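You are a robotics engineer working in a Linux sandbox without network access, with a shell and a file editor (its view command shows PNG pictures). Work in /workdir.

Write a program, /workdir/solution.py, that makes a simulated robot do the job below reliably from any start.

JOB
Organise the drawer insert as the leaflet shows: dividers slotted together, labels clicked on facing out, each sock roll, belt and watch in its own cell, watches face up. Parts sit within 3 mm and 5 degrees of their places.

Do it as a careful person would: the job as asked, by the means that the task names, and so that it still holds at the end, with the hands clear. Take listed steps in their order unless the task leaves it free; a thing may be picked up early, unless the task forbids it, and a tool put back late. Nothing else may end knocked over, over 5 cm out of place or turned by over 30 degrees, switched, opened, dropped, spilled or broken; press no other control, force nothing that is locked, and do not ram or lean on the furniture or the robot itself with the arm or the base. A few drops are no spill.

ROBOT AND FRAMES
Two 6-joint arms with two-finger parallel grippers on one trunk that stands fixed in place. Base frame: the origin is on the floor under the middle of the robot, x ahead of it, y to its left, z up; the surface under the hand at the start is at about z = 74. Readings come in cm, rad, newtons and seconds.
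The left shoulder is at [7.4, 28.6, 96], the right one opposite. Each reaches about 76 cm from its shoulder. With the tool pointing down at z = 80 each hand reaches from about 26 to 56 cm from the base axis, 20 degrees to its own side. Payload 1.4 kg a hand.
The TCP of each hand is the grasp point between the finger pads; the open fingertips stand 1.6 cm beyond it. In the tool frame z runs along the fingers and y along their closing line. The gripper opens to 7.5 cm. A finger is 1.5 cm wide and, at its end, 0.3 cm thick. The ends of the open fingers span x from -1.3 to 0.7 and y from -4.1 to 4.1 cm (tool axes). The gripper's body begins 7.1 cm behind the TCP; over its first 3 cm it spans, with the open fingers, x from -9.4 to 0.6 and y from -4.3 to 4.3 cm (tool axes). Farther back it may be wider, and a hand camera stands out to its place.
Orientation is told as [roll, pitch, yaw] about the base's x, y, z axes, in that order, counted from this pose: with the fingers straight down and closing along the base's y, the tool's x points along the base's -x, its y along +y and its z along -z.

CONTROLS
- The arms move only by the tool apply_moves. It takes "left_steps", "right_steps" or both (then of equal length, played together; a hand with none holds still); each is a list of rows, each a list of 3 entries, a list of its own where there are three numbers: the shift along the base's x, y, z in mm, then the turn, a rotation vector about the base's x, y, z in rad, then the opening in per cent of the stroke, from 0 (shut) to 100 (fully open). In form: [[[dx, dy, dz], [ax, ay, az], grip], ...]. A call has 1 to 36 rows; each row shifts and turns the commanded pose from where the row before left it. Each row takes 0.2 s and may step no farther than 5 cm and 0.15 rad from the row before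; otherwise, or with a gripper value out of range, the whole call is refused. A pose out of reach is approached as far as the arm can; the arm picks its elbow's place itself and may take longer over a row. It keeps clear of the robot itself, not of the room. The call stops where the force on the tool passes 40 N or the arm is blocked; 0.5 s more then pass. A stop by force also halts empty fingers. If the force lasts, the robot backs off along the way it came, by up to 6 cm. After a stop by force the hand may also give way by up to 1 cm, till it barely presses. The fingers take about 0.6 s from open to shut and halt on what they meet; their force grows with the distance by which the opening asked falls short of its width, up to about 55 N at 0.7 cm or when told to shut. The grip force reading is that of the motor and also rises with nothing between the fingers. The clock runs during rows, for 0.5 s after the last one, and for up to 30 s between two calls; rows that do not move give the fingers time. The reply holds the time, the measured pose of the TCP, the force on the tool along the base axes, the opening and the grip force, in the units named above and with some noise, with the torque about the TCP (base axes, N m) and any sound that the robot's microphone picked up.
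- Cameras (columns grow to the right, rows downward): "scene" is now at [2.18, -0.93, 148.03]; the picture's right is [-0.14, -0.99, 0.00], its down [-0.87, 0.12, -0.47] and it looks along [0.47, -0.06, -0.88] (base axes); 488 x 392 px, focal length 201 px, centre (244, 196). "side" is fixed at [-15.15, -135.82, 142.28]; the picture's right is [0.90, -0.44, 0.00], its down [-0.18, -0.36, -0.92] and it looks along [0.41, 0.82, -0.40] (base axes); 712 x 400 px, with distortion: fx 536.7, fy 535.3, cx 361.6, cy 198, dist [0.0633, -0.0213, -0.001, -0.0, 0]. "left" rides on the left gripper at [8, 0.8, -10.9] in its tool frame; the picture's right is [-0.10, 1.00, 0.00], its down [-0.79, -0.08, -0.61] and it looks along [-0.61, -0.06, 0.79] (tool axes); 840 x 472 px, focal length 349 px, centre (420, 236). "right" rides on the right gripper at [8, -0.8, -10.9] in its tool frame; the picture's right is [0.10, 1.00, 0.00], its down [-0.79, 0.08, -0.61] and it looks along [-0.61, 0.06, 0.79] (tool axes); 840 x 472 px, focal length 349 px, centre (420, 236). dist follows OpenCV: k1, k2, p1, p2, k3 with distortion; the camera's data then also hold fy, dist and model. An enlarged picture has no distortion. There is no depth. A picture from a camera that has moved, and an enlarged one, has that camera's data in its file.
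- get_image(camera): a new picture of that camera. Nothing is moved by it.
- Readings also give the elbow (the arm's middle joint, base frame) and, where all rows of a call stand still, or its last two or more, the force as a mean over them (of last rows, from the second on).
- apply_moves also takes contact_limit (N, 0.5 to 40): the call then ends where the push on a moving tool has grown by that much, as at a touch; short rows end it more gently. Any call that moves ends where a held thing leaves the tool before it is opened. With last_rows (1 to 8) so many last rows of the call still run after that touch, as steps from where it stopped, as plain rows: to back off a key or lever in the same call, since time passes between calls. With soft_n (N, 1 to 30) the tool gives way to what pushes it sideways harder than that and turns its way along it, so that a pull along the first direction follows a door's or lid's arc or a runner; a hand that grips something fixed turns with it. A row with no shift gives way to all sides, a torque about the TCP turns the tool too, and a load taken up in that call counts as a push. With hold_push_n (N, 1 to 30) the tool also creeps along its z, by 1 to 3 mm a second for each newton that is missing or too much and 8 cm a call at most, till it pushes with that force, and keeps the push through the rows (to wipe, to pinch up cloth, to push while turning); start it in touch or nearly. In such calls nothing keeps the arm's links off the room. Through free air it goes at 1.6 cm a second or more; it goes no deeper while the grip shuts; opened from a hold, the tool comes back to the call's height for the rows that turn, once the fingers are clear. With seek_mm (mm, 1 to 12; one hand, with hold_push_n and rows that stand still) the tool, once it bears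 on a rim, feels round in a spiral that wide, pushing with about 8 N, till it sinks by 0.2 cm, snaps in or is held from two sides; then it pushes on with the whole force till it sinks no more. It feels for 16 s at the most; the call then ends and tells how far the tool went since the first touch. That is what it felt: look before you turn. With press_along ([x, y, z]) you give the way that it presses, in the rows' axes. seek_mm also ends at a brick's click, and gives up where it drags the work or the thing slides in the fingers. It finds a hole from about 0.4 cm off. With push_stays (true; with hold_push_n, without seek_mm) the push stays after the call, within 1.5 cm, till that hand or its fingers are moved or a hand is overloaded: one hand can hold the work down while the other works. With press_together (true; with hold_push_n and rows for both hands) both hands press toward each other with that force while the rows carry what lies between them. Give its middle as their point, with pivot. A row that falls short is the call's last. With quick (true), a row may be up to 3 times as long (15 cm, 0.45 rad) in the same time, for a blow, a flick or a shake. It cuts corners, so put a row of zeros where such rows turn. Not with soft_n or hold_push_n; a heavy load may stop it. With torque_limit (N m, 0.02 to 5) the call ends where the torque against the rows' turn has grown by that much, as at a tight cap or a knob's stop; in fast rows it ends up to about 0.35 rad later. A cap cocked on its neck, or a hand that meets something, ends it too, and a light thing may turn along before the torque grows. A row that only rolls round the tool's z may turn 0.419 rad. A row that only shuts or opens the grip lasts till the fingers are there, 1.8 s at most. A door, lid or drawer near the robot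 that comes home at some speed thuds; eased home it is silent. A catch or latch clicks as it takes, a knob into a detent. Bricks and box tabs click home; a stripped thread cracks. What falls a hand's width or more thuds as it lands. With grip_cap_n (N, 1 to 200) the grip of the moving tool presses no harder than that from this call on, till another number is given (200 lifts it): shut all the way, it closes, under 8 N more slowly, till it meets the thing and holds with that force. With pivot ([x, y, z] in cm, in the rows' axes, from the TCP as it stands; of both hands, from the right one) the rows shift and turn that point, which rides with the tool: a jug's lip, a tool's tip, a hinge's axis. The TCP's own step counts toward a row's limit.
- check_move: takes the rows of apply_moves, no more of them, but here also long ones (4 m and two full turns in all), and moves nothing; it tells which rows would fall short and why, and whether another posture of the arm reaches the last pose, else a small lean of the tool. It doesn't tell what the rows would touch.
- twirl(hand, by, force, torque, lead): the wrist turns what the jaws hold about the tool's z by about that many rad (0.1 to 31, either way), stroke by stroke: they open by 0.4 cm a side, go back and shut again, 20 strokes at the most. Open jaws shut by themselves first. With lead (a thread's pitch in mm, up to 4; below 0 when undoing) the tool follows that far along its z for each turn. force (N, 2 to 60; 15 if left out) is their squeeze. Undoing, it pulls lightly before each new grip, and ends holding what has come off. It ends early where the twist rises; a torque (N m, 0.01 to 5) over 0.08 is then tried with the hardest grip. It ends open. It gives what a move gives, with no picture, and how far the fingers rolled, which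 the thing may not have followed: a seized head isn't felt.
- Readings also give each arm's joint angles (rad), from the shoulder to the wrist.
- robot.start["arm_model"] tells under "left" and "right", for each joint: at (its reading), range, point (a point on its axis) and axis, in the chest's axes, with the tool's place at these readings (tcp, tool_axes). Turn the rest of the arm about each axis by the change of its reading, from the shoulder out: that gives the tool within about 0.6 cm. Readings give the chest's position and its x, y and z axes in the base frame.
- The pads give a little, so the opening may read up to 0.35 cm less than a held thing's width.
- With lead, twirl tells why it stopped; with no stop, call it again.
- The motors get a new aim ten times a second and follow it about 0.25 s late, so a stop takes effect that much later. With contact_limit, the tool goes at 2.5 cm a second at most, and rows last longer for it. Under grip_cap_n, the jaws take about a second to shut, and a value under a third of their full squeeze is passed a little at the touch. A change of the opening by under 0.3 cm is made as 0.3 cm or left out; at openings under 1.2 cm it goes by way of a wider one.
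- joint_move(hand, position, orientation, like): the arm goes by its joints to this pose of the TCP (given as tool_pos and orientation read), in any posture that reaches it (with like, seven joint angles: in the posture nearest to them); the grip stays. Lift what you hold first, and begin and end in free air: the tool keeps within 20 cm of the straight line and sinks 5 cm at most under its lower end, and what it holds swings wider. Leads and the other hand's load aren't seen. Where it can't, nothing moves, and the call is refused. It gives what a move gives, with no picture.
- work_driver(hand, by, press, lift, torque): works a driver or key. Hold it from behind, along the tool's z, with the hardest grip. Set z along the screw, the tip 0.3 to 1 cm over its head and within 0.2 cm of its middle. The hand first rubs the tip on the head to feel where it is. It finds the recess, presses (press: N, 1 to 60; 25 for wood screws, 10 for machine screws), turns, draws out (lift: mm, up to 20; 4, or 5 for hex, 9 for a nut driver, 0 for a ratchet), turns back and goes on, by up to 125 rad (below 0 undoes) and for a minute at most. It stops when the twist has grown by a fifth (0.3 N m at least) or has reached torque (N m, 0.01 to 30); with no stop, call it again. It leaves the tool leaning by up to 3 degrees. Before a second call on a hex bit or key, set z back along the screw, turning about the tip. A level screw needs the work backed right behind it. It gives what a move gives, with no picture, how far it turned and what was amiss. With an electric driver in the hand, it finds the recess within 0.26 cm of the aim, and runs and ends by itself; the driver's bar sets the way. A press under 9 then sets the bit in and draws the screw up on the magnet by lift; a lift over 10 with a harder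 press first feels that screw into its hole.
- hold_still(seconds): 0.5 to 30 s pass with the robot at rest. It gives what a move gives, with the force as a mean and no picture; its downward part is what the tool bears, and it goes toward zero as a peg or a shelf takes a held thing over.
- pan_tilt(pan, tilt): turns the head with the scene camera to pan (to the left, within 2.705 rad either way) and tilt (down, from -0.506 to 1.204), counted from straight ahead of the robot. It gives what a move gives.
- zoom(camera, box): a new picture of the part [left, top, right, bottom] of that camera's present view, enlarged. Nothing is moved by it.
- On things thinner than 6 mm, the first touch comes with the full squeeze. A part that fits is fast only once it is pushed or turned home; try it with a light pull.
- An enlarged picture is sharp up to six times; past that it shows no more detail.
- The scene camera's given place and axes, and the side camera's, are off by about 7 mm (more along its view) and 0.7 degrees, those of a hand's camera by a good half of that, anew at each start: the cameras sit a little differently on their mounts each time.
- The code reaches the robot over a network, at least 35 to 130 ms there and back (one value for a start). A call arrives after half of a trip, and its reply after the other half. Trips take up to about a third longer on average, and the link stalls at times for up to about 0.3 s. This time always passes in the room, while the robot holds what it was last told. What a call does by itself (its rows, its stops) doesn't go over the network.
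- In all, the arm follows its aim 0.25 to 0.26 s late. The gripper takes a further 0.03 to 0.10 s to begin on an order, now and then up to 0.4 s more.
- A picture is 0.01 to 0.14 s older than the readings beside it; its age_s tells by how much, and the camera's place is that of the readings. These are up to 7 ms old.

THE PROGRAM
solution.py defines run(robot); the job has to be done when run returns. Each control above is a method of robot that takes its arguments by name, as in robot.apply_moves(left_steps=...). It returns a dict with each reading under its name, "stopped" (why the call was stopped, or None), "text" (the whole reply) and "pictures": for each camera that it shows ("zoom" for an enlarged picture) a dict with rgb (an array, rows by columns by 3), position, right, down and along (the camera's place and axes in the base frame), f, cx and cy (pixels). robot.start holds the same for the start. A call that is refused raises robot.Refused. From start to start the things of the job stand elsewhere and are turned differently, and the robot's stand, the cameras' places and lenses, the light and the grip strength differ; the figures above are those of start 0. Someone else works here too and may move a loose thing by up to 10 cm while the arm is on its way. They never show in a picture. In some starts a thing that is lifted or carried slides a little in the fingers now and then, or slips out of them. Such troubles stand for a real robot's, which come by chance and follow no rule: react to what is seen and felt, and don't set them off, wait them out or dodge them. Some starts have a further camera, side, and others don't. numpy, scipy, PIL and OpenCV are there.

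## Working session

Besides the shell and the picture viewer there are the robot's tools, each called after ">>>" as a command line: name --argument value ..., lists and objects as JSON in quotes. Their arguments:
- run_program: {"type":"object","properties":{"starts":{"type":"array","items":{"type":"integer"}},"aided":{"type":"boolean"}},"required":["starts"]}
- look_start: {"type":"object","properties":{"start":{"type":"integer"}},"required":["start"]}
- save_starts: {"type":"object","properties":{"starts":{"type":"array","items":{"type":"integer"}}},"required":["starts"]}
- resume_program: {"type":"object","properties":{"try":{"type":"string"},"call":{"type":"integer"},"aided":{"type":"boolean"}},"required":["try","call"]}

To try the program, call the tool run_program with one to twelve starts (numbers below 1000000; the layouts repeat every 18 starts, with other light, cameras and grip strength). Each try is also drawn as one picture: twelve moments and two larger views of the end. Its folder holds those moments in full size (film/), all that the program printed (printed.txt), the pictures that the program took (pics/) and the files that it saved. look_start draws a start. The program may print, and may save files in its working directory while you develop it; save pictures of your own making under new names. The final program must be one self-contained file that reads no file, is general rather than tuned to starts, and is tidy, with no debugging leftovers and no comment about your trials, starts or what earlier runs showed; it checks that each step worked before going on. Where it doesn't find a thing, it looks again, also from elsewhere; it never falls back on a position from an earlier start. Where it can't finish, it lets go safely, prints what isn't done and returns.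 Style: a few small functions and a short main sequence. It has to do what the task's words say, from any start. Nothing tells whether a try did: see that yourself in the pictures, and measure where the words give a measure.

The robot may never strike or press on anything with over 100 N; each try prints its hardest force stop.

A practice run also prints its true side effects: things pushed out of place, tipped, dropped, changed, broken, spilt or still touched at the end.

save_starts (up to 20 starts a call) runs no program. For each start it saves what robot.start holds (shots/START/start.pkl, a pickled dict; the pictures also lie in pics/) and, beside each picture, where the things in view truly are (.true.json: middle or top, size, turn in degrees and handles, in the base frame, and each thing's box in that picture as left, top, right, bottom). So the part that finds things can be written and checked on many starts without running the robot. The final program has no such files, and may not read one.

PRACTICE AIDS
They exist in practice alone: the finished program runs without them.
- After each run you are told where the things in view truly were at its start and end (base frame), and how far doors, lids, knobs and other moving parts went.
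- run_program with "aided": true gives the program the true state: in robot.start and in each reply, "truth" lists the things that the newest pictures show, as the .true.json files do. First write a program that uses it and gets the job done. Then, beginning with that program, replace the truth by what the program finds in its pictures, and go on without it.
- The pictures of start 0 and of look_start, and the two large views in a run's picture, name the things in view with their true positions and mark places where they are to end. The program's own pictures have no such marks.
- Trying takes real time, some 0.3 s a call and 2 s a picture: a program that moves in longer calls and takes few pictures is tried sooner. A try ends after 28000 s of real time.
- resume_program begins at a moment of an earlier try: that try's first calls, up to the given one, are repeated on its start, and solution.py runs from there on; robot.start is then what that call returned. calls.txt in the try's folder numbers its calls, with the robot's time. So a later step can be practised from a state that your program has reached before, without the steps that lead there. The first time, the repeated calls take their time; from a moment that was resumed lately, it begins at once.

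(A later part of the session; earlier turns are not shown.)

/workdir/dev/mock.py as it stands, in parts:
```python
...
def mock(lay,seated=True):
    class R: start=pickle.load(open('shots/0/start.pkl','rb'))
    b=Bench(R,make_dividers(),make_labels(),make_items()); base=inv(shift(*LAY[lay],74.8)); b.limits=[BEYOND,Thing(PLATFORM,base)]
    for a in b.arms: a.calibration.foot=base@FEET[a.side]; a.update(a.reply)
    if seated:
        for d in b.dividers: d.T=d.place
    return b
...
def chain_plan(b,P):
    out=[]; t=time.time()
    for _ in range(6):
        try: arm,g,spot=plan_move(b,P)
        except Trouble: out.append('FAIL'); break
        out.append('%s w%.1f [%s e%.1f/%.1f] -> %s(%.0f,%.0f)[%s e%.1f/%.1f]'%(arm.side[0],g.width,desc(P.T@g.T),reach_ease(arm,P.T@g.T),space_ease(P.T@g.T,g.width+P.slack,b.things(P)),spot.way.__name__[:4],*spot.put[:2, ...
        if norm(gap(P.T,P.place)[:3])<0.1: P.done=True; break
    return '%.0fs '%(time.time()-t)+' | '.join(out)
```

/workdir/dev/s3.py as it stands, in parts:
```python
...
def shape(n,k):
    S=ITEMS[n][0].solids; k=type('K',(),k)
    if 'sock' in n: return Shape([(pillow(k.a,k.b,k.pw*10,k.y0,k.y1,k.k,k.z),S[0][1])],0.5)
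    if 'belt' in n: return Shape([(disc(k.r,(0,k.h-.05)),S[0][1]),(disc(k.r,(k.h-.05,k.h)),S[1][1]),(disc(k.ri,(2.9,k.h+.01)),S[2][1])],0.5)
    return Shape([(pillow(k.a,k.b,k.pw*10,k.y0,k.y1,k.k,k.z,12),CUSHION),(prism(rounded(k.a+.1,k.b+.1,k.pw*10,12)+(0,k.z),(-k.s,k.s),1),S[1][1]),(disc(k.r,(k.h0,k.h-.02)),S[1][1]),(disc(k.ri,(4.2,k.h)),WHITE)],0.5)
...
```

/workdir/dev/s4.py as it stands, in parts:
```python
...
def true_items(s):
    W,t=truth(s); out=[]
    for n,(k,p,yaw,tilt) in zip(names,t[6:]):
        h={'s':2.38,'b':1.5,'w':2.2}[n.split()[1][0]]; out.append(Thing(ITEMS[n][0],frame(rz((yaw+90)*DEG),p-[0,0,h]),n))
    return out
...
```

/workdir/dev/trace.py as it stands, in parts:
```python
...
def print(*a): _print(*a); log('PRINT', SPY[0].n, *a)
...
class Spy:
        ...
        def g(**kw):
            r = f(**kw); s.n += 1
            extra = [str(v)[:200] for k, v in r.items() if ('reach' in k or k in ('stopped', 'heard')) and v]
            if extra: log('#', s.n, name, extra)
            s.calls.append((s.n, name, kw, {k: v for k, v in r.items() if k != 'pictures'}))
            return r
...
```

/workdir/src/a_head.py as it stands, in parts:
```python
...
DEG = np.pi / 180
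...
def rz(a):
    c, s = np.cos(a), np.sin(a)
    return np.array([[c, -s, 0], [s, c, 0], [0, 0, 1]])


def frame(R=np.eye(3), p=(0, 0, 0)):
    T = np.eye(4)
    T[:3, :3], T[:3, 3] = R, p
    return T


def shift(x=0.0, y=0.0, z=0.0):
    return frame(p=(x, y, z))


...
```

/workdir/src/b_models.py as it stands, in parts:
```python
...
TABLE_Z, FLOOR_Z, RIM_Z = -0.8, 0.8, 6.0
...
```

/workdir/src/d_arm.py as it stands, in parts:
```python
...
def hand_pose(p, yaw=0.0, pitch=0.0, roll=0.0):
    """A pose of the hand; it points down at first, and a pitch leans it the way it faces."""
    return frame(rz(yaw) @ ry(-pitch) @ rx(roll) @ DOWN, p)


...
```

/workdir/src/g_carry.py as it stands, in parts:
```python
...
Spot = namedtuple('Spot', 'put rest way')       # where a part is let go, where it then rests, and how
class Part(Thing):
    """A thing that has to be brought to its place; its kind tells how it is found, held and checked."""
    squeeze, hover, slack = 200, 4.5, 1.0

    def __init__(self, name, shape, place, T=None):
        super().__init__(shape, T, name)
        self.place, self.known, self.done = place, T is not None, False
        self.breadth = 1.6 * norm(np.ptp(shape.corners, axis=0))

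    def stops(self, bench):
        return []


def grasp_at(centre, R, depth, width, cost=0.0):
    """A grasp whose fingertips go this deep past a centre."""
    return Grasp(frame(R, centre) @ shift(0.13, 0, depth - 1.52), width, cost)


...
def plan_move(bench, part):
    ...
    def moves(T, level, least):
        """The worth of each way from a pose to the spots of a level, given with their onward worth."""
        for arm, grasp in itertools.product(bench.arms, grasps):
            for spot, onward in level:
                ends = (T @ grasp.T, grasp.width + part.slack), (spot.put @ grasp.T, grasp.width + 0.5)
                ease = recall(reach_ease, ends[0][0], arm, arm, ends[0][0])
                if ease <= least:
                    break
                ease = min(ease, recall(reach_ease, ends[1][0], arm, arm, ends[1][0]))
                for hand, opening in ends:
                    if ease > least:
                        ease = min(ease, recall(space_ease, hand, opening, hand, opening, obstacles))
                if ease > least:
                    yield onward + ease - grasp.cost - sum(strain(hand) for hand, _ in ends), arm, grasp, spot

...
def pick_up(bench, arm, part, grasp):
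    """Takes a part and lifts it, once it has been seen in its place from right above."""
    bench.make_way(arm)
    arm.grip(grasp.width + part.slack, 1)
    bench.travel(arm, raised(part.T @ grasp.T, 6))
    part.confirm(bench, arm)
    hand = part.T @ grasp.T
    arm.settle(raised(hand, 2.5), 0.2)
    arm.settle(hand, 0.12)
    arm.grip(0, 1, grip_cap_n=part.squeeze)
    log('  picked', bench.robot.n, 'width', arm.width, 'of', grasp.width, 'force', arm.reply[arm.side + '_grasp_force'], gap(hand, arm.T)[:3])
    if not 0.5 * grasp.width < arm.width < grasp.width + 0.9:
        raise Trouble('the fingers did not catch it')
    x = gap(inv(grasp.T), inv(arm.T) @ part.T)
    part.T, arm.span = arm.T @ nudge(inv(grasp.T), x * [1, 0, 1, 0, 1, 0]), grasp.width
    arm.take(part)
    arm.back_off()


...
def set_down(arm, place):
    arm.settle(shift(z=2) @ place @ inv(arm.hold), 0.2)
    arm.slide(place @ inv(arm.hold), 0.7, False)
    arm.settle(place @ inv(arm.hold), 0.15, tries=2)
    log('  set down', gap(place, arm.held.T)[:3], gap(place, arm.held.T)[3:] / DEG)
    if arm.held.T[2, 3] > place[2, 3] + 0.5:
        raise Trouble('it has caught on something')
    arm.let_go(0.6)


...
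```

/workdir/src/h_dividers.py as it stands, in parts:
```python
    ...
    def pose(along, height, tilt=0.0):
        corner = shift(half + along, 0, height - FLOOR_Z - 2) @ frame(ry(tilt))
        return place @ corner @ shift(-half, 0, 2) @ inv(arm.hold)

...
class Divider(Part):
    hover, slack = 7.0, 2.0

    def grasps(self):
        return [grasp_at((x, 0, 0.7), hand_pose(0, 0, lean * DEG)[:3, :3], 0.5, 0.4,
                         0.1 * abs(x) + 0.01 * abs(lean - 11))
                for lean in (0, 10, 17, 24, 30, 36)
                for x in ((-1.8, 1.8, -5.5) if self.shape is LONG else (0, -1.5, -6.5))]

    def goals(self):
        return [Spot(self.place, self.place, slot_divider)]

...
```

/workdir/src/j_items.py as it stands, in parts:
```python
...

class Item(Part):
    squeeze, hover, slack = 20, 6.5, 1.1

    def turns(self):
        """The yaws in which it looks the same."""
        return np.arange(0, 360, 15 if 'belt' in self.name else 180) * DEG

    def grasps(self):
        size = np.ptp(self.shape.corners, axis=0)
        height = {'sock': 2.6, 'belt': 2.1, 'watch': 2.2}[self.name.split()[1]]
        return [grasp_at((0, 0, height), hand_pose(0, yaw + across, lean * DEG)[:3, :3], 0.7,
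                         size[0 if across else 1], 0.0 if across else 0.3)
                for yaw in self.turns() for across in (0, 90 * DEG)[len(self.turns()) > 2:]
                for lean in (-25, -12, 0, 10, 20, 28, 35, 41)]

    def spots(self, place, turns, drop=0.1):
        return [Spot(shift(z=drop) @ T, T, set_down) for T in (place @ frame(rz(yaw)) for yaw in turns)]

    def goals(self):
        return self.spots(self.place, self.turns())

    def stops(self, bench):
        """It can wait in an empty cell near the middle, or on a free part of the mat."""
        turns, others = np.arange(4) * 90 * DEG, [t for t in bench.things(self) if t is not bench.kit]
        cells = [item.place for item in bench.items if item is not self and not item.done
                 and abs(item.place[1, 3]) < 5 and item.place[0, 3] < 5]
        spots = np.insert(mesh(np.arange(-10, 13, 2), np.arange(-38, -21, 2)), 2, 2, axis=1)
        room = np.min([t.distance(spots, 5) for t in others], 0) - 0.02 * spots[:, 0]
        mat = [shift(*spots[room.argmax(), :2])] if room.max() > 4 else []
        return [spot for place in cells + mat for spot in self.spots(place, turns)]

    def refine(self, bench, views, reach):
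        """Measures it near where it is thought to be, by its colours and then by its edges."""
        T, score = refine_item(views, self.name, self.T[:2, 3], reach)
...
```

```bash
cd /workdir; cat src/c_vision.py src/c_vision2.py
```

```text
# ---------------------------------------------------------------- fitting models to pictures

class View:
    """A picture and the pose of its camera (x right, y down, z along the view)."""

    def __init__(self, picture, T):
        self.T, self.f = T, picture['f']
        self.centre = np.array([picture['cx'], picture['cy']]) - 0.5
        self.image = cv2.GaussianBlur(picture['rgb'].astype(np.float32), (0, 0), 0.7)
        self.size = np.array(self.image.shape[1::-1])
        self.cover = []

    def pixel(self, points):
        q = (points - self.T[:3, 3]) @ self.T[:3, :3]
        return self.centre + self.f * q[..., :2] / np.maximum(q[..., 2:], 0.01)

    def ray(self, uv):
        return np.insert((uv - self.centre) / self.f, 2, 1, axis=-1) @ self.T[:3, :3].T

    def on_level(self, uv, z):
        ray = self.ray(uv)
        return self.T[:3, 3] + ray * (z - self.T[2, 3]) / ray[..., 2:]

    def shows(self, uv, margin=3):
        return ((uv > margin) & (uv < self.size - 1 - margin)).all(-1)


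def camera_pose(picture):
    axes = np.column_stack([picture['right'], picture['down'], picture['along']])
    return frame(Rotation.from_matrix(axes).as_matrix(), picture['position'])


def sample(image, uv):
    """The image's values at an array of pixel positions."""
    flat = uv.reshape(-1, 2).astype(np.float32)
    grid = np.resize(flat, (len(flat) // 1024 + 1, 1024, 2))
    out = cv2.remap(image, grid, None, cv2.INTER_LINEAR, borderMode=cv2.BORDER_REPLICATE)
    return out.reshape(grid.size // 2, -1)[:len(flat)].reshape(uv.shape[:-1] + image.shape[2:])


def cast(view, things, uv, cover=True):
    """For each pixel the depth, the expected log colour and the index of the thing it shows."""
    depth, colour, index = np.full(len(uv), np.inf), np.zeros((len(uv), 3)), np.full(len(uv), -1)
    rays = view.ray(uv)
    for i, thing in enumerate(things + view.cover * cover):
        eye = apply(inv(thing.T), view.T[:3, 3]).astype(np.float32)
        local = (rays @ thing.T[:3, :3]).T.astype(np.float32)
        for faces, (corners, paint) in zip(thing.shape.faces, thing.shape.solids):
            outline = view.pixel(apply(thing.T, corners))
            low, high = outline.min(0), outline.max(0)
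            if (high < 0).any() or (low > view.size).any():
                continue
            k = np.flatnonzero((uv[:, 0] >= low[0]) & (uv[:, 0] <= high[0])
                               & (uv[:, 1] >= low[1]) & (uv[:, 1] <= high[1]))
            slope = faces[:, :3] @ local[:, k] + 1e-12
            t = -(faces[:, :3] @ eye + faces[:, 3])[:, None] / slope
            entry = np.where(slope < 0, t, -np.inf)
            near = entry.max(0)
            hit = (near > 0) & (near < np.where(slope > 0, t, np.inf).min(0)) & (near < depth[k])
            up = faces[entry[:, hit].argmax(0), :3] @ thing.T[2, :3]
            k = k[hit]
            depth[k], index[k] = near[hit], i
            colour[k] = np.outer(0.58 + 0.42 * np.maximum(up, -0.3), paint)
    return depth, np.log(colour + 12), index


def expected_edges(view, movers, others, most=900):
    """Visible edge points of the movers, with their normals in the picture and their contrasts."""
    points = np.vstack([apply(t.T, t.shape.points) for t in movers])
    dirs = np.vstack([t.shape.dirs @ t.T[:3, :3].T for t in movers])
    sharp = np.concatenate([t.shape.sharp for t in movers])
    keep = np.flatnonzero(view.shows(view.pixel(points)))
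    keep = RNG.permutation(keep)[:4 * most]
    depth = (points[keep] - view.T[:3, 3]) @ view.T[:3, 2]
    keep = keep[cast(view, movers + others, view.pixel(points[keep]))[0] > depth - 0.04]
    points, uv = points[keep], view.pixel(points[keep])
    along = view.pixel(points + 0.01 * dirs[keep]) - uv
    normal = along[:, ::-1] * [1, -1] / (norm(along)[:, None] + 1e-9)
    _, colour, index = cast(view, movers + others, np.vstack([uv + 1.2 * normal, uv - 1.2 * normal]))
    contrast, (near, far) = colour[:len(uv)] - colour[len(uv):], index.reshape(2, -1)
    real = (sharp[keep] | (near != far)) & (near >= 0) & (far >= 0)
    keep = np.flatnonzero(real & (norm(contrast) > 0.3))[:most]
    return points[keep], normal[keep], contrast[keep] / norm(contrast[keep])[:, None]


def measure_edges(view, points, normal, contrast, reach):
    """Where the picture has such an edge within reach pixels of each point, and how clearly."""
    uv, steps = view.pixel(points), np.arange(-reach - 1.5, reach + 1.6, 0.5)
    line = uv[:, None] + steps[:, None] * normal[:, None]
    side = normal[:, None, ::-1] * [1, -1]
    profile = sum(sample(view.image, line + s * side) for s in (-1.3, 0, 1.3)) / 3
    level = cv2.blur(profile, (9, 1)) if len(uv) else profile
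    slope = ((profile[:, 2:] - profile[:, :-2]) / (level.mean(1, keepdims=True) + 12)
             * contrast[:, None]).sum(2)
    peak = (slope[:, 1:-1] >= slope[:, :-2]) & (slope[:, 1:-1] > slope[:, 2:])
    score = peak * np.sqrt(slope[:, 1:-1].clip(0, 0.5)) * np.exp(-(steps[2:-2] / reach) ** 2)
    i, k = np.arange(len(uv)), score.argmax(1) + 1
    a, b, c = slope[i, k - 1], slope[i, k], slope[i, k + 1]
    offset = steps[k + 1] + 0.25 * np.clip((a - c) / np.minimum(a - 2 * b + c, -1e-6), -1, 1)
    return uv + offset[:, None] * normal, np.clip((b - 0.025) / 0.07, 0, 1) * (score.max(1) > 0)


def pixel_rates(view, points, normal, centre):
    """How fast each point moves along its normal in the picture as its thing is nudged."""
    q = (points - view.T[:3, 3]) @ view.T[:3, :3]
    g = np.c_[normal, -(normal * q[:, :2]).sum(1) / q[:, 2]] * view.f / q[:, 2:]
    g = g @ view.T[:3, :3].T
    return np.c_[g, np.cross(points - centre, g)]


def fit(views, movers, others, doubt, centre=None):
    """Moves things as one body, within the doubt, till their edges meet those in the pictures.

    Returns the share of the expected edges that were found, and the information on the pose.
    """
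    start = [t.T for t in movers]
    centre = start[0][:3, 3] if centre is None else centre
    x, share, info = np.zeros(6), 0.0, np.zeros((6, 6))
    for stage in (2.5, 1.2, 0.5, 0.0):
        seen = []
        for view in views:
            points, normal, contrast = expected_edges(view, movers, others)
            if len(points) > 5:
                blur = np.median(norm(pixel_rates(view, points, normal, centre) @ doubt))
                reach = round(np.clip(stage * blur, 2, 2 + 4 * stage))
                seen.append((view, apply(start[0] @ inv(movers[0].T), points), normal, reach,
                             *measure_edges(view, points, normal, contrast, reach)))
        if not seen:
            break
        for _ in range(4):
            move = nudge(np.eye(4), doubt @ x, centre)
            info, pull, found = np.zeros((6, 6)), np.zeros(6), []
            for view, points, normal, reach, edge, clear in seen:
                points = apply(move, points)
                miss = ((edge - view.pixel(points)) * normal).sum(1)
                J = pixel_rates(view, points, normal, apply(move, centre))
                w = clear / (1 + (miss / (0.3 * reach)) ** 2) * min(1, 60 / len(miss)) / 0.4 ** 2
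                info, pull = info + (J.T * w) @ J, pull + J.T @ (w * miss)
                found.append(clear * (abs(miss) < 1.2))
            x += np.linalg.solve(doubt.T @ info @ doubt + np.eye(6), doubt.T @ pull - x)
        share = np.concatenate(found).mean()
        for thing, T in zip(movers, start):
            thing.T = nudge(T, doubt @ x, centre)
    return share, info


def anneal(score, size, count=500, rounds=8):
    """The vector, of about unit spread, with the best score; score rates many at once."""
    X = RNG.normal(size=(4 * count, size))
    for k in range(rounds):
        best = X[np.argsort(0.0015 * (X ** 2).sum(1) - score(X))[:count // 20]]
        a, b, c = best[RNG.integers(len(best), size=(3, count))]
        X = np.vstack([best, a + 0.5 * (b - c) + RNG.normal(size=a.shape) * 0.3 * 0.65 ** k])
    return best[0]


def match(views, movers, others, doubt, centre):
    """Moves things as one body, from far off, till their edges lie near those in the pictures."""
    for flank, part in ((9, 1.0), (4, 0.3)):
        seen = [(view, np.log(cv2.GaussianBlur(view.image, (0, 0), flank / 2) + 12),
                 *expected_edges(view, movers, others, 300 // len(views))) for view in views]
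        seen = [entry for entry in seen if len(entry[2]) >= 20]
        if not seen:
            return

        def score(X):
            x, steps = X @ doubt.T * part, []
            R = Rotation.from_rotvec(x[:, 3:]).as_matrix().transpose(0, 2, 1)
            for view, image, points, normal, contrast in seen:
                uv = view.pixel((points - centre) @ R + centre + x[:, None, :3])
                step = sample(image, uv + flank / 2 * normal) - sample(image, uv - flank / 2 * normal)
                steps.append(np.einsum('ijk,jk->ij', step, contrast))
            return np.tanh(np.hstack(steps) / 0.4).mean(1)

        x = doubt @ anneal(score, 6) * part
        for thing in movers:
            thing.T = nudge(thing.T, x, centre)


def search(view, movers, others, doubt, centre, enough=0.75, tries=4):
    """Like fit, for things that may be far from where they are thought to be."""
    start, results = [t.T for t in movers], []
    while len(results) < tries and not any(r[0] > enough for r in results):
        for thing, T in zip(movers, start):
            thing.T = T
        match([view], movers, others, doubt, centre)
        results.append((*fit([view], movers, others, doubt, centre), [t.T for t in movers]))
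    share, info, poses = max(results, key=lambda r: r[0])
    for thing, T in zip(movers, poses):
        thing.T = T
    return share, info


# ---------------------------------------------------------------- finding things by their colours

def tones(colour):
    """Log brightness, log red over green and log blue over green."""
    return np.log(np.add(colour, 12.0)) @ np.array([[1, 3, 0], [1, -3, -3], [1, 0, 3]]) / 3


def mesh(xs, ys):
    return np.stack(np.meshgrid(xs, ys), -1).reshape(-1, 2).astype(float)


def balance(view, things):
    """Gives a view its tones, in a light set by mat, table and felt, and what it would show if bare."""
    uv = mesh(*[np.arange(0, n, 4) for n in view.size])
    depth, colour, index = cast(view, things, uv)
    paint = np.exp(colour) - 12
    plain = np.min([norm(paint - c) for c in (MAT, WOOD, FELT)], 0) < 1
    image = view.image + 0.014 * (view.image - 185).clip(0) ** 2      # undoes the highlights' fading
    gain = np.median(paint[plain] / (sample(image, uv[plain]) + 1), 0) if plain.sum() > 30 else 1
    view.tones = tones(np.minimum(image * gain, 330)).astype(np.float32)
    known = np.c_[tones(paint), np.minimum(depth, 200)]
    view.known = known.reshape(-1, (view.size[0] + 3) // 4, 4).astype(np.float32)
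    return view


def unlike(found, expected, shading):
    """How badly tones go with the expected ones, whose brightness is only known so well."""
    miss = found - expected
    return np.minimum((miss[..., 0] / shading) ** 2 + (miss[..., 1:] ** 2).sum(-1)
                      / (0.09 + 0.2 * norm(expected[..., 1:])) ** 2, 9)


def ground(xy):
    """The height of what a thing stands on at these places."""
    x, y = np.moveaxis(np.asarray(xy)[..., :2], -1, 0)
    return np.where((abs(x) < 12) & (abs(y) < 15), FLOOR_Z,
                    np.where((abs(x - 2) < 17.2) & (abs(y) < 44.2), 0, TABLE_Z))


def likeness(view, shape, R, spots):
    """How much more a view looks like this shape than bare at each spot, and how much it sees of it."""
    middle = np.median(spots, 0)
    thing = Thing(shape, frame(R, middle))
    outline = view.pixel(apply(thing.T, shape.corners))
    low, high = outline.min(0), outline.max(0)
    if not view.shows(outline).any() or norm(high - low) > view.size[0]:
        return np.zeros((2, len(spots)))
    uv = mesh(*np.linspace(1.15 * low - 0.15 * high, 1.15 * high - 0.15 * low, 19).T)
    depth, colour, index = cast(view, [thing], uv, cover=False)
    inside = index == 0
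    depth[~inside] = np.median(depth[inside])
    points = view.T[:3, 3] + view.ray(uv) * depth[:, None] - middle
    expected = tones(np.exp(colour[inside]) - 12)
    uv, depth = view.pixel(spots[:, None] + points), depth + ((spots - middle) @ view.T[:3, 2])[:, None]
    found, known = sample(view.tones, uv), sample(view.known, uv / 4)
    bare = np.minimum(unlike(found, known[..., :3] - (0.15, 0, 0), 0.45), 5)
    for colour in (MAT, WOOD):
        bare = np.minimum(bare, unlike(found, tones(colour) - (0.15, 0, 0), 0.45) + 2)
    seen = (depth < known[..., 3] + 0.5) & view.shows(uv, 0)
    shading = np.where(points[inside, 2] > shape.high[:, 2].max() - 0.9, 0.22, 0.55)
    own = (bare[:, inside] - unlike(found[:, inside], expected, shading)) * seen[:, inside]
    spill = (bare[:, ~inside] - unlike(found[:, ~inside], np.median(expected, 0), 0.4)).clip(0)
    return np.array([own.sum(1) - 0.7 * (spill * seen[:, ~inside]).sum(1),
                     seen[:, inside].sum(1)]) / inside.sum()


def item_poses(views, name, xy, turns):
    """The likeness of an item at these places, which lie close together, in its best turn; and that."""
    spots = np.c_[xy, ground(xy)]
    yaws = np.arange(1 if 'belt' in name else turns) * np.pi / turns
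    sums = np.array([sum(likeness(view, ITEMS[name][0], rz(yaw), spots) for view in views) for yaw in yaws])
    scores = (sums[:, 0] - 0.3) / (sums[:, 1] + 0.15)
    return scores.max(0), yaws[scores.argmax(0)]


def refine_item(views, name, xy, reach):
    """The best pose of an item within reach of a place, and its likeness."""
    for radius, turns in ((reach, 6), (reach / 3, 18)):
        spots = xy + mesh(*[np.linspace(-radius, radius, 7)] * 2)
        scores, yaws = item_poses(views, name, spots, turns)
        best = scores.argmax()
        xy = spots[best]
    return frame(rz(yaws[best]), np.r_[xy, ground(xy)]), scores[best]


def find_items(views, names, xy):
    """Poses and likenesses of the named items among these places, no two in one place."""
    tiles = np.unique(xy // 11, axis=0, return_inverse=True)[1].ravel()
    scores, spots = np.full(len(xy), -9.0), []
    for name, k in itertools.product(names, np.unique(tiles)):
        scores[tiles == k] = np.maximum(scores[tiles == k], item_poses(views, name, xy[tiles == k], 1)[0])
    for _ in range(len(names) + 2):
        spots.append(xy[scores.argmax()])
        scores[norm(xy - spots[-1]) < 4.4] = -9
    near = mesh(*[(-0.6, 0, 0.6)] * 2)
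    table = np.array([[item_poses(views, name, p + near, 2)[0].max() for p in spots] for name in names])
    poses = {}
    for i, k in np.argwhere((table > table.max(0) - 2) & (table > -2) | (table == table.max(1)[:, None])):
        poses[i, k], table[i, k] = refine_item(views, names[i], spots[k], 0.9)
    chosen = zip(*linear_sum_assignment(table, maximize=True))
    log('ITEM TABLE', names, '\n', table.round(1), '\n', np.array(spots).round().T)
    return {names[i]: (poses[i, k], table[i, k]) for i, k in chosen if (i, k) in poses}


def label_blobs(view, name):
    """The patches of a label's colour that may be it: each one's area, place and pixels."""
    a, b = view.tones[..., 1], view.tones[..., 2]
    mask = {'pink label': (a + b > 0.25) & (a > 0.12) & (a < 1.0) & (b < 0.55) & (b > -0.03),
            'green label': (a + b < -0.3) & (a < -0.04) & (b < 0.3 * a),
            'yellow label': (b < -0.27 - 1.2 * a) & (b < -0.3) & (a > -0.08)}[name]
    mask = cv2.medianBlur(mask.astype(np.uint8), 3)
    count, index, stats, _ = cv2.connectedComponentsWithStats(cv2.dilate(mask, np.ones((3, 3))))
    blobs = []
    for k in 1 + np.argsort(-stats[1:, cv2.CC_STAT_AREA])[:8]:
        uv = np.argwhere((index == k) & (mask > 0))[:, ::-1].astype(float)
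        depth = np.median(sample(view.known, uv / 4)[:, 3]) - 1
        blobs.append((len(uv) * (depth / view.f) ** 2, view.T[:3, 3] + depth * view.ray(uv.mean(0)), uv))
    return [blob for blob in blobs if 1.5 < blob[0] < 28]


def fit_label(views, name, point, others, likely):
    """The pose of the label near a point, from its outlines in these views; and how well it fits."""
    ways = rounded(1, 1, 2, 24)
    shape, seen = LABELS[name][0], []
    for view in views:
        near = 4 * view.f / norm(point - view.T[:3, 3])
        blobs = [uv for *_, uv in label_blobs(view, name) if norm(uv.mean(0) - view.pixel(point)) < near]
        if blobs:
            seen.append((view, (np.vstack(blobs) @ ways.T).max(0) + 0.5))
    if len(seen) < 2:
        return None, 0.0
    corners = shape.corners[ConvexHull(shape.corners).vertices]

    def misses(x, T):
        points = apply(nudge(T, x), corners)
        over = np.concatenate([(view.pixel(points) @ ways.T).max(0) - far for view, far in seen])
        return np.where(over > 0, 0.6 * over, over)

    guesses = []
    for R in Rotation.create_group('O').as_matrix():
        best = least_squares(misses, np.zeros(6), loss='soft_l1', max_nfev=20, args=[frame(R, point)])
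        T = nudge(frame(R, point), best.x)
        if all(norm(gap(T, other)[3:]) > 0.3 for _, other, _ in guesses):
            guesses.append((best.cost, T, spread(0.08, 2)))
    guesses, results = sorted(guesses, key=lambda g: g[0])[:3], []
    if likely is not None:
        guesses.append((0.5 * guesses[0][0], likely, spread(0.2, 3)))
    for cost, T, doubt in guesses:
        label = Thing(shape, T)
        share = fit([view for view, _ in seen], [label], others, doubt)[0]
        results.append((share - 0.1 * np.log(cost + 10), share, label.T))
    log('   fit_label', [(round(float(a), 2), round(float(b), 2)) for a, b, _ in results])
    _, share, T = max(results, key=lambda r: r[0])
    return T, share
```

```bash
cd /workdir; cat src/d_arm.py; cat dev/lib.py dev/s4.py dev/x6.py dev/ck.py; ls runs; ls shots
```

```text
# ---------------------------------------------------------------- the arms

DOWN = np.diag([-1.0, 1, -1])
UPPER_ARM, FOREARM, WRIST, HAND = 26.4, np.array([24.5, 0, 6]), 7.4, np.array([-4.4, 0, -16.63])
JOINT_LOW = np.array([-2.4, -1.2, 0.45, -1.46, -1.45, -1.97])
JOINT_HIGH = np.array([2.4, 1.9, 2.9, 1.46, 1.45, 1.97])
STIFFNESS = np.array([80, 80, 80, 10, 10, 10])


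def hand_pose(p, yaw=0.0, pitch=0.0, roll=0.0):
    """A pose of the hand; it points down at first, and a pitch leans it the way it faces."""
    return frame(rz(yaw) @ ry(-pitch) @ rx(roll) @ DOWN, p)


def chain(q):
    """The pose of the hand from the arm's foot, and a point on and the axis of each joint."""
    turned = rz(q[0])
    shoulder = 2 * turned[:, 0]
    elbow = shoulder + UPPER_ARM * (turned @ ry(q[1]))[:, 2]
    wrist = elbow + turned @ ry(q[1] + q[2] - np.pi / 2) @ FOREARM
    pitched = turned @ ry(q[1] + q[2] + q[3] - np.pi)
    knuckle = wrist - WRIST * pitched[:, 2]
    R = pitched @ rx(q[4]) @ rz(q[5])
    return (frame(R @ DOWN, knuckle + R @ HAND),
            np.array([0 * elbow, shoulder, elbow, wrist, knuckle, knuckle]),
            np.array([turned[:, 2], *[turned[:, 1]] * 3, pitched[:, 0], R[:, 2]]))


def angles_for(T):
    """The joint angles for a pose of the hand from the arm's foot; NaN where it is too far."""
    R = T[:3, :3] @ DOWN
    knuckle = T[:3, 3] - R @ HAND
    turn = np.arctan2(knuckle[1], knuckle[0])
    M = rz(-turn) @ R
    pitch = np.arctan2(M[0, 2], M[2, 2])
    r = np.hypot(*knuckle[:2]) - 2 + WRIST * np.sin(pitch)
    z = knuckle[2] + WRIST * np.cos(pitch)
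    length = np.hypot(FOREARM[0], FOREARM[2])
    cos = (r * r + z * z - UPPER_ARM ** 2 - length ** 2) / (2 * UPPER_ARM * length)
    bend = np.arccos(cos) if abs(cos) <= 1 else np.nan
    shoulder = np.arctan2(r, z) - np.arctan2(length * np.sin(bend), UPPER_ARM + length * cos)
    elbow = bend + np.arctan2(FOREARM[2], FOREARM[0])
    return np.array([turn, shoulder, elbow, np.pi + pitch - shoulder - elbow,
                     -np.arcsin(np.clip(M[1, 2], -1, 1)), np.arctan2(M[1, 0], M[1, 1])])


def weight_torques(q):
    """About what each joint bears of the arm's own weight (N m)."""
    T, points, axes = chain(q)
    middles = np.vstack([(points[:-1] + points[1:]) / 2, apply(T, [-3.5, 0, -9])])
    masses = np.triu(np.tile([0, 1.4, 1.0, 0.4, 0.4, 0.9], (6, 1)))
    lever = masses @ middles - masses.sum(1)[:, None] * points
    return 0.098 * (lever[:, 0] * axes[:, 1] - lever[:, 1] * axes[:, 0])


class Calibration:
    """Learns, picture by picture, where a hand and its camera truly are for the angles read."""
    SIGMA = np.r_[[2.5 * DEG] * 6,                       # zero of each joint
                  [1.5] * 3, [1.5 * DEG] * 3,            # foot of the arm
                  [0.1] * 3, [0.45 * DEG] * 3,           # length of the hand, turn of its camera
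                  np.array([0, .1, .1, .5, .5, .5]) * DEG + 1e-6,    # sag under weight
                  [0.12 * DEG] * 6]                      # play, by the way a joint last moved
    NOISE = spread(0.03, 0.08)

    def __init__(self, foot, mount):
        self.foot, self.mount = foot, mount
        self.x, self.cov, self.sightings = np.zeros(30), np.eye(30), []

    def hand(self, q, play, x=None):
        p = self.SIGMA * (self.x if x is None else x)
        true = q + p[:6] + p[18:24] * weight_torques(q) + p[24:] * play
        return nudge(self.foot, p[6:12]) @ chain(true)[0] @ shift(*p[12:15])

    def angles(self, T, play=0.0):
        p = self.SIGMA * self.x
        q = angles_for(inv(nudge(self.foot, p[6:12])) @ T @ shift(*-p[12:15])) - p[:6]
        return q - p[18:24] * weight_torques(q) - p[24:] * play

    def camera(self, q, play, x=None):
        x = self.x if x is None else x
        turn = nudge(np.eye(4), np.r_[0, 0, 0, (self.SIGMA * x)[15:18]])
        return self.hand(q, play, x) @ turn @ self.mount

    def rates(self, q, play):
        T = self.camera(q, play)
        return np.array([gap(T, self.camera(q, play, self.x + d)) for d in np.eye(30) / 50]).T * 50

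    def doubt(self, rates):
        return np.linalg.cholesky(rates @ self.cov @ rates.T + self.NOISE @ self.NOISE.T)

    def learn(self, q, play, rates, camera, info):
        info = np.linalg.solve(np.eye(6) + info @ self.NOISE @ self.NOISE.T, info)
        self.sightings.append((q, play, rates, camera, info))
        self.solve()

    def solve(self):
        for stage in range(3):
            total, pull = np.eye(30), -self.x
            for q, play, rates, camera, info in self.sightings:
                miss = gap(self.camera(q, play), camera)
                weight = info / (1 + (miss @ info @ miss / 25 if stage else 0))
                total, pull = total + rates.T @ weight @ rates, pull + rates.T @ weight @ miss
            self.cov = np.linalg.inv(total)
            self.x = self.x + self.cov @ pull


def read_pose(reading, side):
    """The pose of a hand in the robot's base frame, as its motors tell it."""
    R = Rotation.from_euler('xyz', reading[side + '_orientation']).as_matrix()
    return frame(R @ DOWN, reading[side + '_tool_pos'])


FEET = {'left': shift(6, 30, 96), 'right': shift(6, -30, 96)}


def find_mount(pictures, mount, width):
    """Where a hand's camera truly sits on it, from the outline of the fingers in its pictures."""
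    view = View(dict(pictures[0], rgb=np.mean([p['rgb'] for p in pictures], 0)), mount)
    *parts, body = hand_parts(np.eye(4), width)
    parts, view.cover = [Thing(BACKDROP)] + parts, [body]
    share, _ = search(view, parts, [], spread(0.5, 0.2), np.zeros(3), 0.9, 8)
    return inv(parts[0].T) @ view.T, share
import sys,pickle,glob,json,time,os
os.chdir('/workdir'); sys.path.insert(0,'/workdir/dev')
for _f in sorted(glob.glob('/workdir/src/[a-y]_*.py')): exec(compile(open(_f).read(),_f,'exec'))
from show import pics,tile
from scipy.optimize import least_squares
np.set_printoptions(precision=2,suppress=True,linewidth=170)
def load_pic(path):
    p=json.load(open(path+'.json')); p['rgb']=cv2.imread(path+'.png')[:,:,::-1].copy(); return p
def overlay(view,movers,others=[],sc=1,col=(255,0,0),im=None,gamma=0.75):
    if im is None: im=cv2.resize((255*(view.image/255)**gamma).astype(np.uint8),None,fx=sc,fy=sc,interpolation=cv2.INTER_CUBIC)
    P=expected_edges(view,movers,others,3000)[0]
    for u in (view.pixel(P)+0.5)*sc-0.5: cv2.circle(im,tuple(int(x) for x in np.round(u*16)),11,col,-1,cv2.LINE_AA,4)
    return im
def render(view,things,k=2):
    W,H=view.size//k; uv=np.stack(np.meshgrid(np.arange(W),np.arange(H)),-1).reshape(-1,2)*float(k)
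    return (np.exp(cast(view,things,uv)[1])-12).clip(0,255).reshape(H,W,3).astype(np.uint8)
def views(run):
    out=[]
    for n,tag,T,f,c,jpg,things,*cov in pickle.load(open(glob.glob(f'runs/{run}*')[0]+'/views.pkl','rb')):
        v=View(dict(f=f,cx=c[0]+.5,cy=c[1]+.5,rgb=np.zeros((4,4,3))),T); v.image=cv2.imdecode(jpg,1).astype(np.float32); v.size=np.array(v.image.shape[1::-1]); v.n,v.tag,v.things=n,tag,things; v.cover=[Thing(cshape(sol),U) for U,sol in cov[0]] if cov else []; out.append(v)
    return out
def rack(): return [Thing(KIT)]+[Thing(LONG if y<26 else SHORT,shift(2,y,2)) for y in RACK_Y]
def found(v,movers,others=[],sc=1):
    im=cv2.resize((255*(v.image/255)**0.8).astype(np.uint8),None,fx=sc,fy=sc,interpolation=cv2.INTER_CUBIC)
    P,N,C=expected_edges(v,movers,others,2000)
    if len(P)>1:
        e,cl=measure_edges(v,P,N,C,2); ok=cl*(abs(((e-v.pixel(P))*N).sum(1))<1.2)
        for u,o in zip((v.pixel(P)+.5)*sc-.5,ok): cv2.circle(im,tuple(int(x) for x in np.round(u*16)),18,(int(255*(1-o)),int(200*o),0),-1,cv2.LINE_AA,4)
    return im

_CS={}
def cshape(sol):
    k=np.vstack(sol).tobytes()
    if k not in _CS: _CS[k]=Shape([(c,BLACK) for c in sol],50)
    return _CS[k]
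def shape_of(n): return LABELS[n][0] if n in LABELS else ITEMS[n][0] if n in ITEMS else LONG if 'long' in n else SHORT
def things_of(v): return [Thing(shape_of(n),T,n) for n,T in v.things]
def log(*a): pass
def keep(*a): pass
exec(open('dev/lib.py').read()); exec(open('dev/scn.py').read())
XS=pickle.load(open('dev/sceneX.pkl','rb'))
names=['white sock','grey sock','black sock','pink sock','teal sock','red sock','black belt','brown belt','cream belt','gold watch']
def true_items(s):
    W,t=truth(s); out=[]
    for n,(k,p,yaw,tilt) in zip(names,t[6:]):
        h={'s':2.38,'b':1.5,'w':2.2}[n.split()[1][0]]; out.append(Thing(ITEMS[n][0],frame(rz((yaw+90)*DEG),p-[0,0,h]),n))
    return out
def feats(c): L=np.log(c+12); return np.stack([L.mean(-1),L[...,0]-L[...,1],L[...,2]-L[...,1]],-1)
def stats(v,things,R):
    uv=np.stack(np.meshgrid(np.arange(0,v.size[0],3.),np.arange(0,v.size[1],3.)),-1).reshape(-1,2)
    d,c,i=cast(v,rack()+things,uv); obs=sample(v.image,uv); e=np.exp(c)-12
    mat=norm(e-MAT)<1; wood=(norm(e-WOOD)<1)
    g=np.median((e/obs)[mat|wood],0); obs=obs*g
    for n,m in (('mat',mat),('wood',wood),('felt',norm(e-FELT)<1),('rim',norm(e-WHITE)<1)):
        if m.sum()>20: R.setdefault(n,[]).append(np.median(obs[m],0))
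    for k,t in enumerate(things):
        for j,(_,paint) in enumerate(t.shape.solids):
            sh=e.sum(1)/np.sum(paint); same=(i==6+k)&(norm(e/sh[:,None]-paint)<1)
            for tag,m in (('top',same&(sh>0.9)&(sh<1.01)),('side',same&(sh<0.75)&(sh>0.4))):
                if m.sum()>8: R.setdefault((t.name,j,tag),[]).append(np.median(obs[m],0))
if __name__=='__main__':
    R={};H={}
    for s in range(18):
        P=survey(s); stats(View(P[3],XS[s]@camera_pose(P[3])),true_items(s),R)
    TT=pickle.load(open('dev/items3.pkl','rb'))
    for v in views('014'):
        if v.tag=='zoom': stats(v,[Thing(ITEMS[n][0],T,n) for n,T in TT.items()],H)
    for k in list(R)+[k for k in H if k not in R]:
        print(k,*[(np.median(D[k],0).round(),feats(np.array(D[k])).std(0)) if k in D else '-' for D in (R,H)])
run = traced(run)
exec(open('/workdir/dev/mock.py').read())
import io
def load_ck(path):
    class U(pickle.Unpickler):
        def persistent_load(s,p): return None if p[0] in 'RN' else globals()[p[1]] if p[0]=='G' else globals()[p[1]][p[2]][0]
    return U(open(path,'rb')).load()
002_start5
003_start5
004_start0
004_start1
004_start2
004_start3
004_start4
004_start5
004_start6
004_start7
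004_start8
005_start10
005_start11
005_start12
005_start13
005_start14
005_start15
005_start16
005_start17
005_start9
006_start8
007_start8
008_start8
009_start8
010_start8
011_start8
012_start3
013_start3
014_start3
015_start18
015_start30
016_start18
017_start18
0
1
10
11
12
13
14
15
16
17
2
3
4
5
6
7
8
9
```

```bash
cd /workdir; python - <<'E'
import re
p='src/j_items.py'; s=open(p).read()
a=s.index("class Item(Part):"); b=s.index("    def goals(self):")
s=s[:a]+'''class Item(Part):
    squeeze, hover = 20, 6.5
    # for each kind: the heights at which it can be held across x and across y, with their costs
    HOLDS = {'sock': ({2.7: 0, 3.3: 0.3}, {2.9: 0.1, 3.7: 0.3}),
             'belt': ({2.1: 0, 2.6: 0.3}, {}),
             'watch': ({2.2: 0, 2.8: 0.3}, {2.3: 0.2, 2.9: 0.5})}

    def slack(self, T):
        return 0.7 if T[2, 3] > FLOOR_Z / 2 else 1.2

    def turns(self):
        """The yaws in which it looks the same."""
        return np.arange(0, 360, 15 if 'belt' in self.name else 180) * DEG

    def grasps(self):
        size = np.ptp(self.shape.corners, axis=0)
        return [grasp_at((0, 0, height), hand_pose(0, yaw + turn * DEG, lean * DEG)[:3, :3], 0.7, width, cost)
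                for turn, width, holds in zip((90, 0), size, self.HOLDS[self.name.split()[1]])
                for height, cost in holds.items() for yaw in self.turns()
                for lean in (-25, -12, 0, 10, 20, 28, 35, 41)]

    def spots(self, place, turns):
        drop = 0.5 if 'belt' in self.name else 0.15
        return [Spot(shift(z=drop) @ T, T, set_down) for T in (place @ frame(rz(yaw)) for yaw in turns)]

'''+s[b:]
open(p,'w').write(s)
p='src/g_carry.py'; s=open(p).read()
s=s.replace("squeeze, hover, slack = 200, 4.5, 1.0","squeeze, hover = 200, 4.5")
s=s.replace('''    def stops(self, bench):
        return []
''','''    def slack(self, T):
        """How much wider than it the fingers open to take it from a pose."""
        return 1.0

    def stops(self, bench):
        return []
''')
s=s.replace("grasp.width + part.slack),","grasp.width + part.slack(T)),").replace("grasp.width + part.slack, 1)","grasp.width + part.slack(part.T), 1)")
open(p,'w').write(s)
p='src/h_dividers.py'; s=open(p).read()
s=s.replace("    hover, slack = 7.0, 2.0\n","    hover = 7.0\n\n    def slack(self, T):\n        return 2.0\n")
open(p,'w').write(s)
p='dev/mock.py'; s=open(p).read()
s=s.replace("P.slack,","P.slack(P.T),").replace("'%s w%.1f [%s","'%s w%.1f c%.1f [%s").replace("(arm.side[0],g.width,","(arm.side[0],g.width,g.cost,")
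open(p,'w').write(s)
E
cat > dev/m10.py <<'E'
__name__='x'; exec(open('/workdir/dev/s4.py').read()); exec(open('/workdir/dev/mock.py').read())
for lay in map(int,sys.argv[1:]):
    b=mock(lay,True); print('LAYOUT',lay)
    for l in b.labels: l.T=l.place
    b.unseen=[]
    for it,t in zip(b.items,true_items(lay)): it.T=t.T
    for grp in (b.items[:6],b.items[6:10]):
      for it in grp+grp:
        if not it.done: print(' ',it.name,it.T[:2,3].round(),chain_plan(b,it),flush=True)
E
(timeout 500 python dev/m10.py 0 > /tmp/a.txt & timeout 500 python dev/m10.py 15 > /tmp/b.txt; wait); cat /tmp/a.txt /tmp/b.txt
```

```text
LAYOUT 0
  white sock [  6. -22.] 0s r w4.8 c0.3 [yaw 84 lean 20 e1.0/1.0] -> set_(8,11)[yaw 90 lean 20 e0.9/0.8]
  grey sock [-11. -31.] 0s r w4.8 c0.0 [yaw -90 lean 10 e0.7/1.0] -> set_(0,11)[yaw 90 lean 10 e1.0/1.0]
  black sock [  6. -40.] 0s r w4.8 c0.3 [yaw -84 lean 10 e1.0/1.0] -> set_(-8,11)[yaw 90 lean 10 e1.0/1.0]
  pink sock [ -2. -22.] 0s r w4.8 c0.3 [yaw 84 lean 10 e1.0/1.0] -> set_(8,4)[yaw 90 lean 10 e1.0/1.0]
  teal sock [ 15. -27.] 0s r w4.8 c0.0 [yaw -53 lean 20 e1.0/1.0] -> set_(0,4)[yaw 90 lean 20 e1.0/0.9]
  red sock [ -2. -42.] 0s r w4.8 c0.0 [yaw -98 lean 20 e1.0/1.0] -> set_(-8,4)[yaw 90 lean 20 e1.0/0.2]
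  black belt [ 15. -40.] 1s r w5.3 c0.3 [yaw 90 lean 0 e0.5/1.0] -> set_(8,-4)[yaw 90 lean 0 e0.9/0.4]
  brown belt [-11. -22.] 1s r w5.3 c0.0 [yaw -85 lean 0 e0.6/1.0] -> set_(0,-4)[yaw 90 lean 0 e1.0/0.5]
  cream belt [ -2. -31.] 1s r w5.3 c0.3 [yaw -50 lean 0 e1.0/1.0] -> set_(-8,-4)[yaw -0 lean 0 e1.0/0.1]
  gold watch [ 18. -50.] 0s r w4.4 c0.3 [yaw -21 lean 28 e1.0/1.0] -> set_(8,-11)[yaw 90 lean 28 e1.0/0.6]
LAYOUT 15
  white sock [  6. -22.] 0s FAIL
  grey sock [-11. -31.] 1s r w4.8 c0.0 [yaw 90 lean 28 e1.0/1.0] -> set_(0,-4)[yaw 90 lean 28 e0.7/0.8] | l w4.8 c0.0 [yaw -90 lean 20 e0.9/0.7] -> set_(0,11)[yaw -90 lean 20 e1.0/0.9]
  black sock [  6. -40.] 1s r w4.8 c0.0 [yaw -84 lean 20 e0.4/1.0] -> set_(-8,-4)[yaw -0 lean 20 e1.0/0.4] | l w4.8 c0.0 [yaw -0 lean 0 e0.4/0.2] -> set_(-8,11)[yaw 90 lean 0 e0.4/0.6]
  pink sock [ -2. -22.] 1s r w5.3 c0.1 [yaw -6 lean 28 e1.0/0.5] -> set_(0,-4)[yaw 90 lean 28 e0.7/0.4] | l w5.3 c0.3 [yaw -90 lean 28 e1.0/0.4] -> set_(8,4)[yaw -0 lean 28 e1.0/0.2]
  teal sock [ 14. -34.] 1s r w5.3 c0.1 [yaw 2 lean 35 e1.0/1.0] -> set_(-10,-38)[yaw -0 lean 35 e1.0/1.0] | r w4.8 c0.0 [yaw -90 lean 41 e0.3/0.3] -> set_(0,4)[yaw 90 lean 41 e0.6/0.7]
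  red sock [ -2. -40.] 0s r w4.8 c0.0 [yaw 96 lean 20 e0.3/1.0] -> set_(-8,4)[yaw 90 lean 20 e0.6/0.2]
  white sock [  6. -22.] 0s FAIL
  black belt [ 16. -43.] 2s r w5.3 c0.3 [yaw -39 lean 35 e0.4/1.0] -> set_(8,-4)[yaw 45 lean 35 e0.4/-0.2]
  brown belt [-11. -24.] 1s r w5.3 c0.3 [yaw -76 lean 20 e0.6/1.0] -> set_(0,-4)[yaw 45 lean 20 e0.6/0.5]
  cream belt [ -2. -31.] 2s r w5.3 c0.3 [yaw -50 lean 10 e1.0/1.0] -> set_(-8,-4)[yaw -0 lean 10 e1.0/-0.1]
  gold watch [ 18. -16.] 0s FAIL
  gold watch [ 18. -16.] 0s FAIL
```

```bash
cd /workdir; sed -i 's/(8\.1, /(8, /; s/(-8\.1, /(-8, /; s/11\.35))/11.25))/' src/b_models.py; sed -i 's/(spot.put @ grasp.T, grasp.width + 0.5)/(spot.put @ grasp.T, grasp.width + 0.4)/; s/arm.let_go(0.6)/arm.let_go(0.5)/' src/g_carry.py; sed -i 's/g.width+.5/g.width+.4/' dev/mock.py; tail -12 src/b_models.py
(timeout 560 python dev/m10.py 0 1 2 3 4 5 6 7 8 > /tmp/a.txt & timeout 560 python dev/m10.py 9 10 11 12 13 14 15 16 17 > /tmp/b.txt; wait); cat /tmp/a.txt /tmp/b.txt | grep -E "LAYOUT|FAIL|/-0|e-0|\|.*\|"
```

```text
ITEMS = {'white sock': (sock_shape((285, 290, 297)), (8, 11.25)),
         'grey sock': (sock_shape((180, 186, 194)), (0, 11.25)),
         'black sock': (sock_shape((29, 30, 32)), (-8, 11.25)),
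         'pink sock': (sock_shape((275, 57, 175)), (8, 3.75)),
         'teal sock': (sock_shape((75, 172, 159)), (0, 3.75)),
         'red sock': (sock_shape((126, 32, 43)), (-8, 3.75)),
         'black belt': (belt_shape((46, 46, 45), (24, 23, 22)), (8, -3.75)),
         'brown belt': (belt_shape((138, 92, 70), (85, 50, 34)), (0, -3.75)),
         'cream belt': (belt_shape((265, 258, 232), (170, 160, 142)), (-8, -3.75)),
         'gold watch': (watch_shape((175, 140, 62)), (8, -11.25)),
         'blue watch': (watch_shape((70, 112, 190)), (0, -11.25)),
         'red watch': (watch_shape((175, 68, 66)), (-8, -11.25))}
LAYOUT 0
LAYOUT 1
LAYOUT 2
LAYOUT 3
LAYOUT 4
LAYOUT 5
LAYOUT 6
LAYOUT 7
LAYOUT 8
LAYOUT 9
LAYOUT 10
LAYOUT 11
LAYOUT 12
  gold watch [ 15. -22.] 0s FAIL
  gold watch [ 15. -22.] 0s FAIL
LAYOUT 13
LAYOUT 14
LAYOUT 15
  gold watch [ 18. -16.] 0s FAIL
  gold watch [ 18. -16.] 0s FAIL
LAYOUT 16
LAYOUT 17
```

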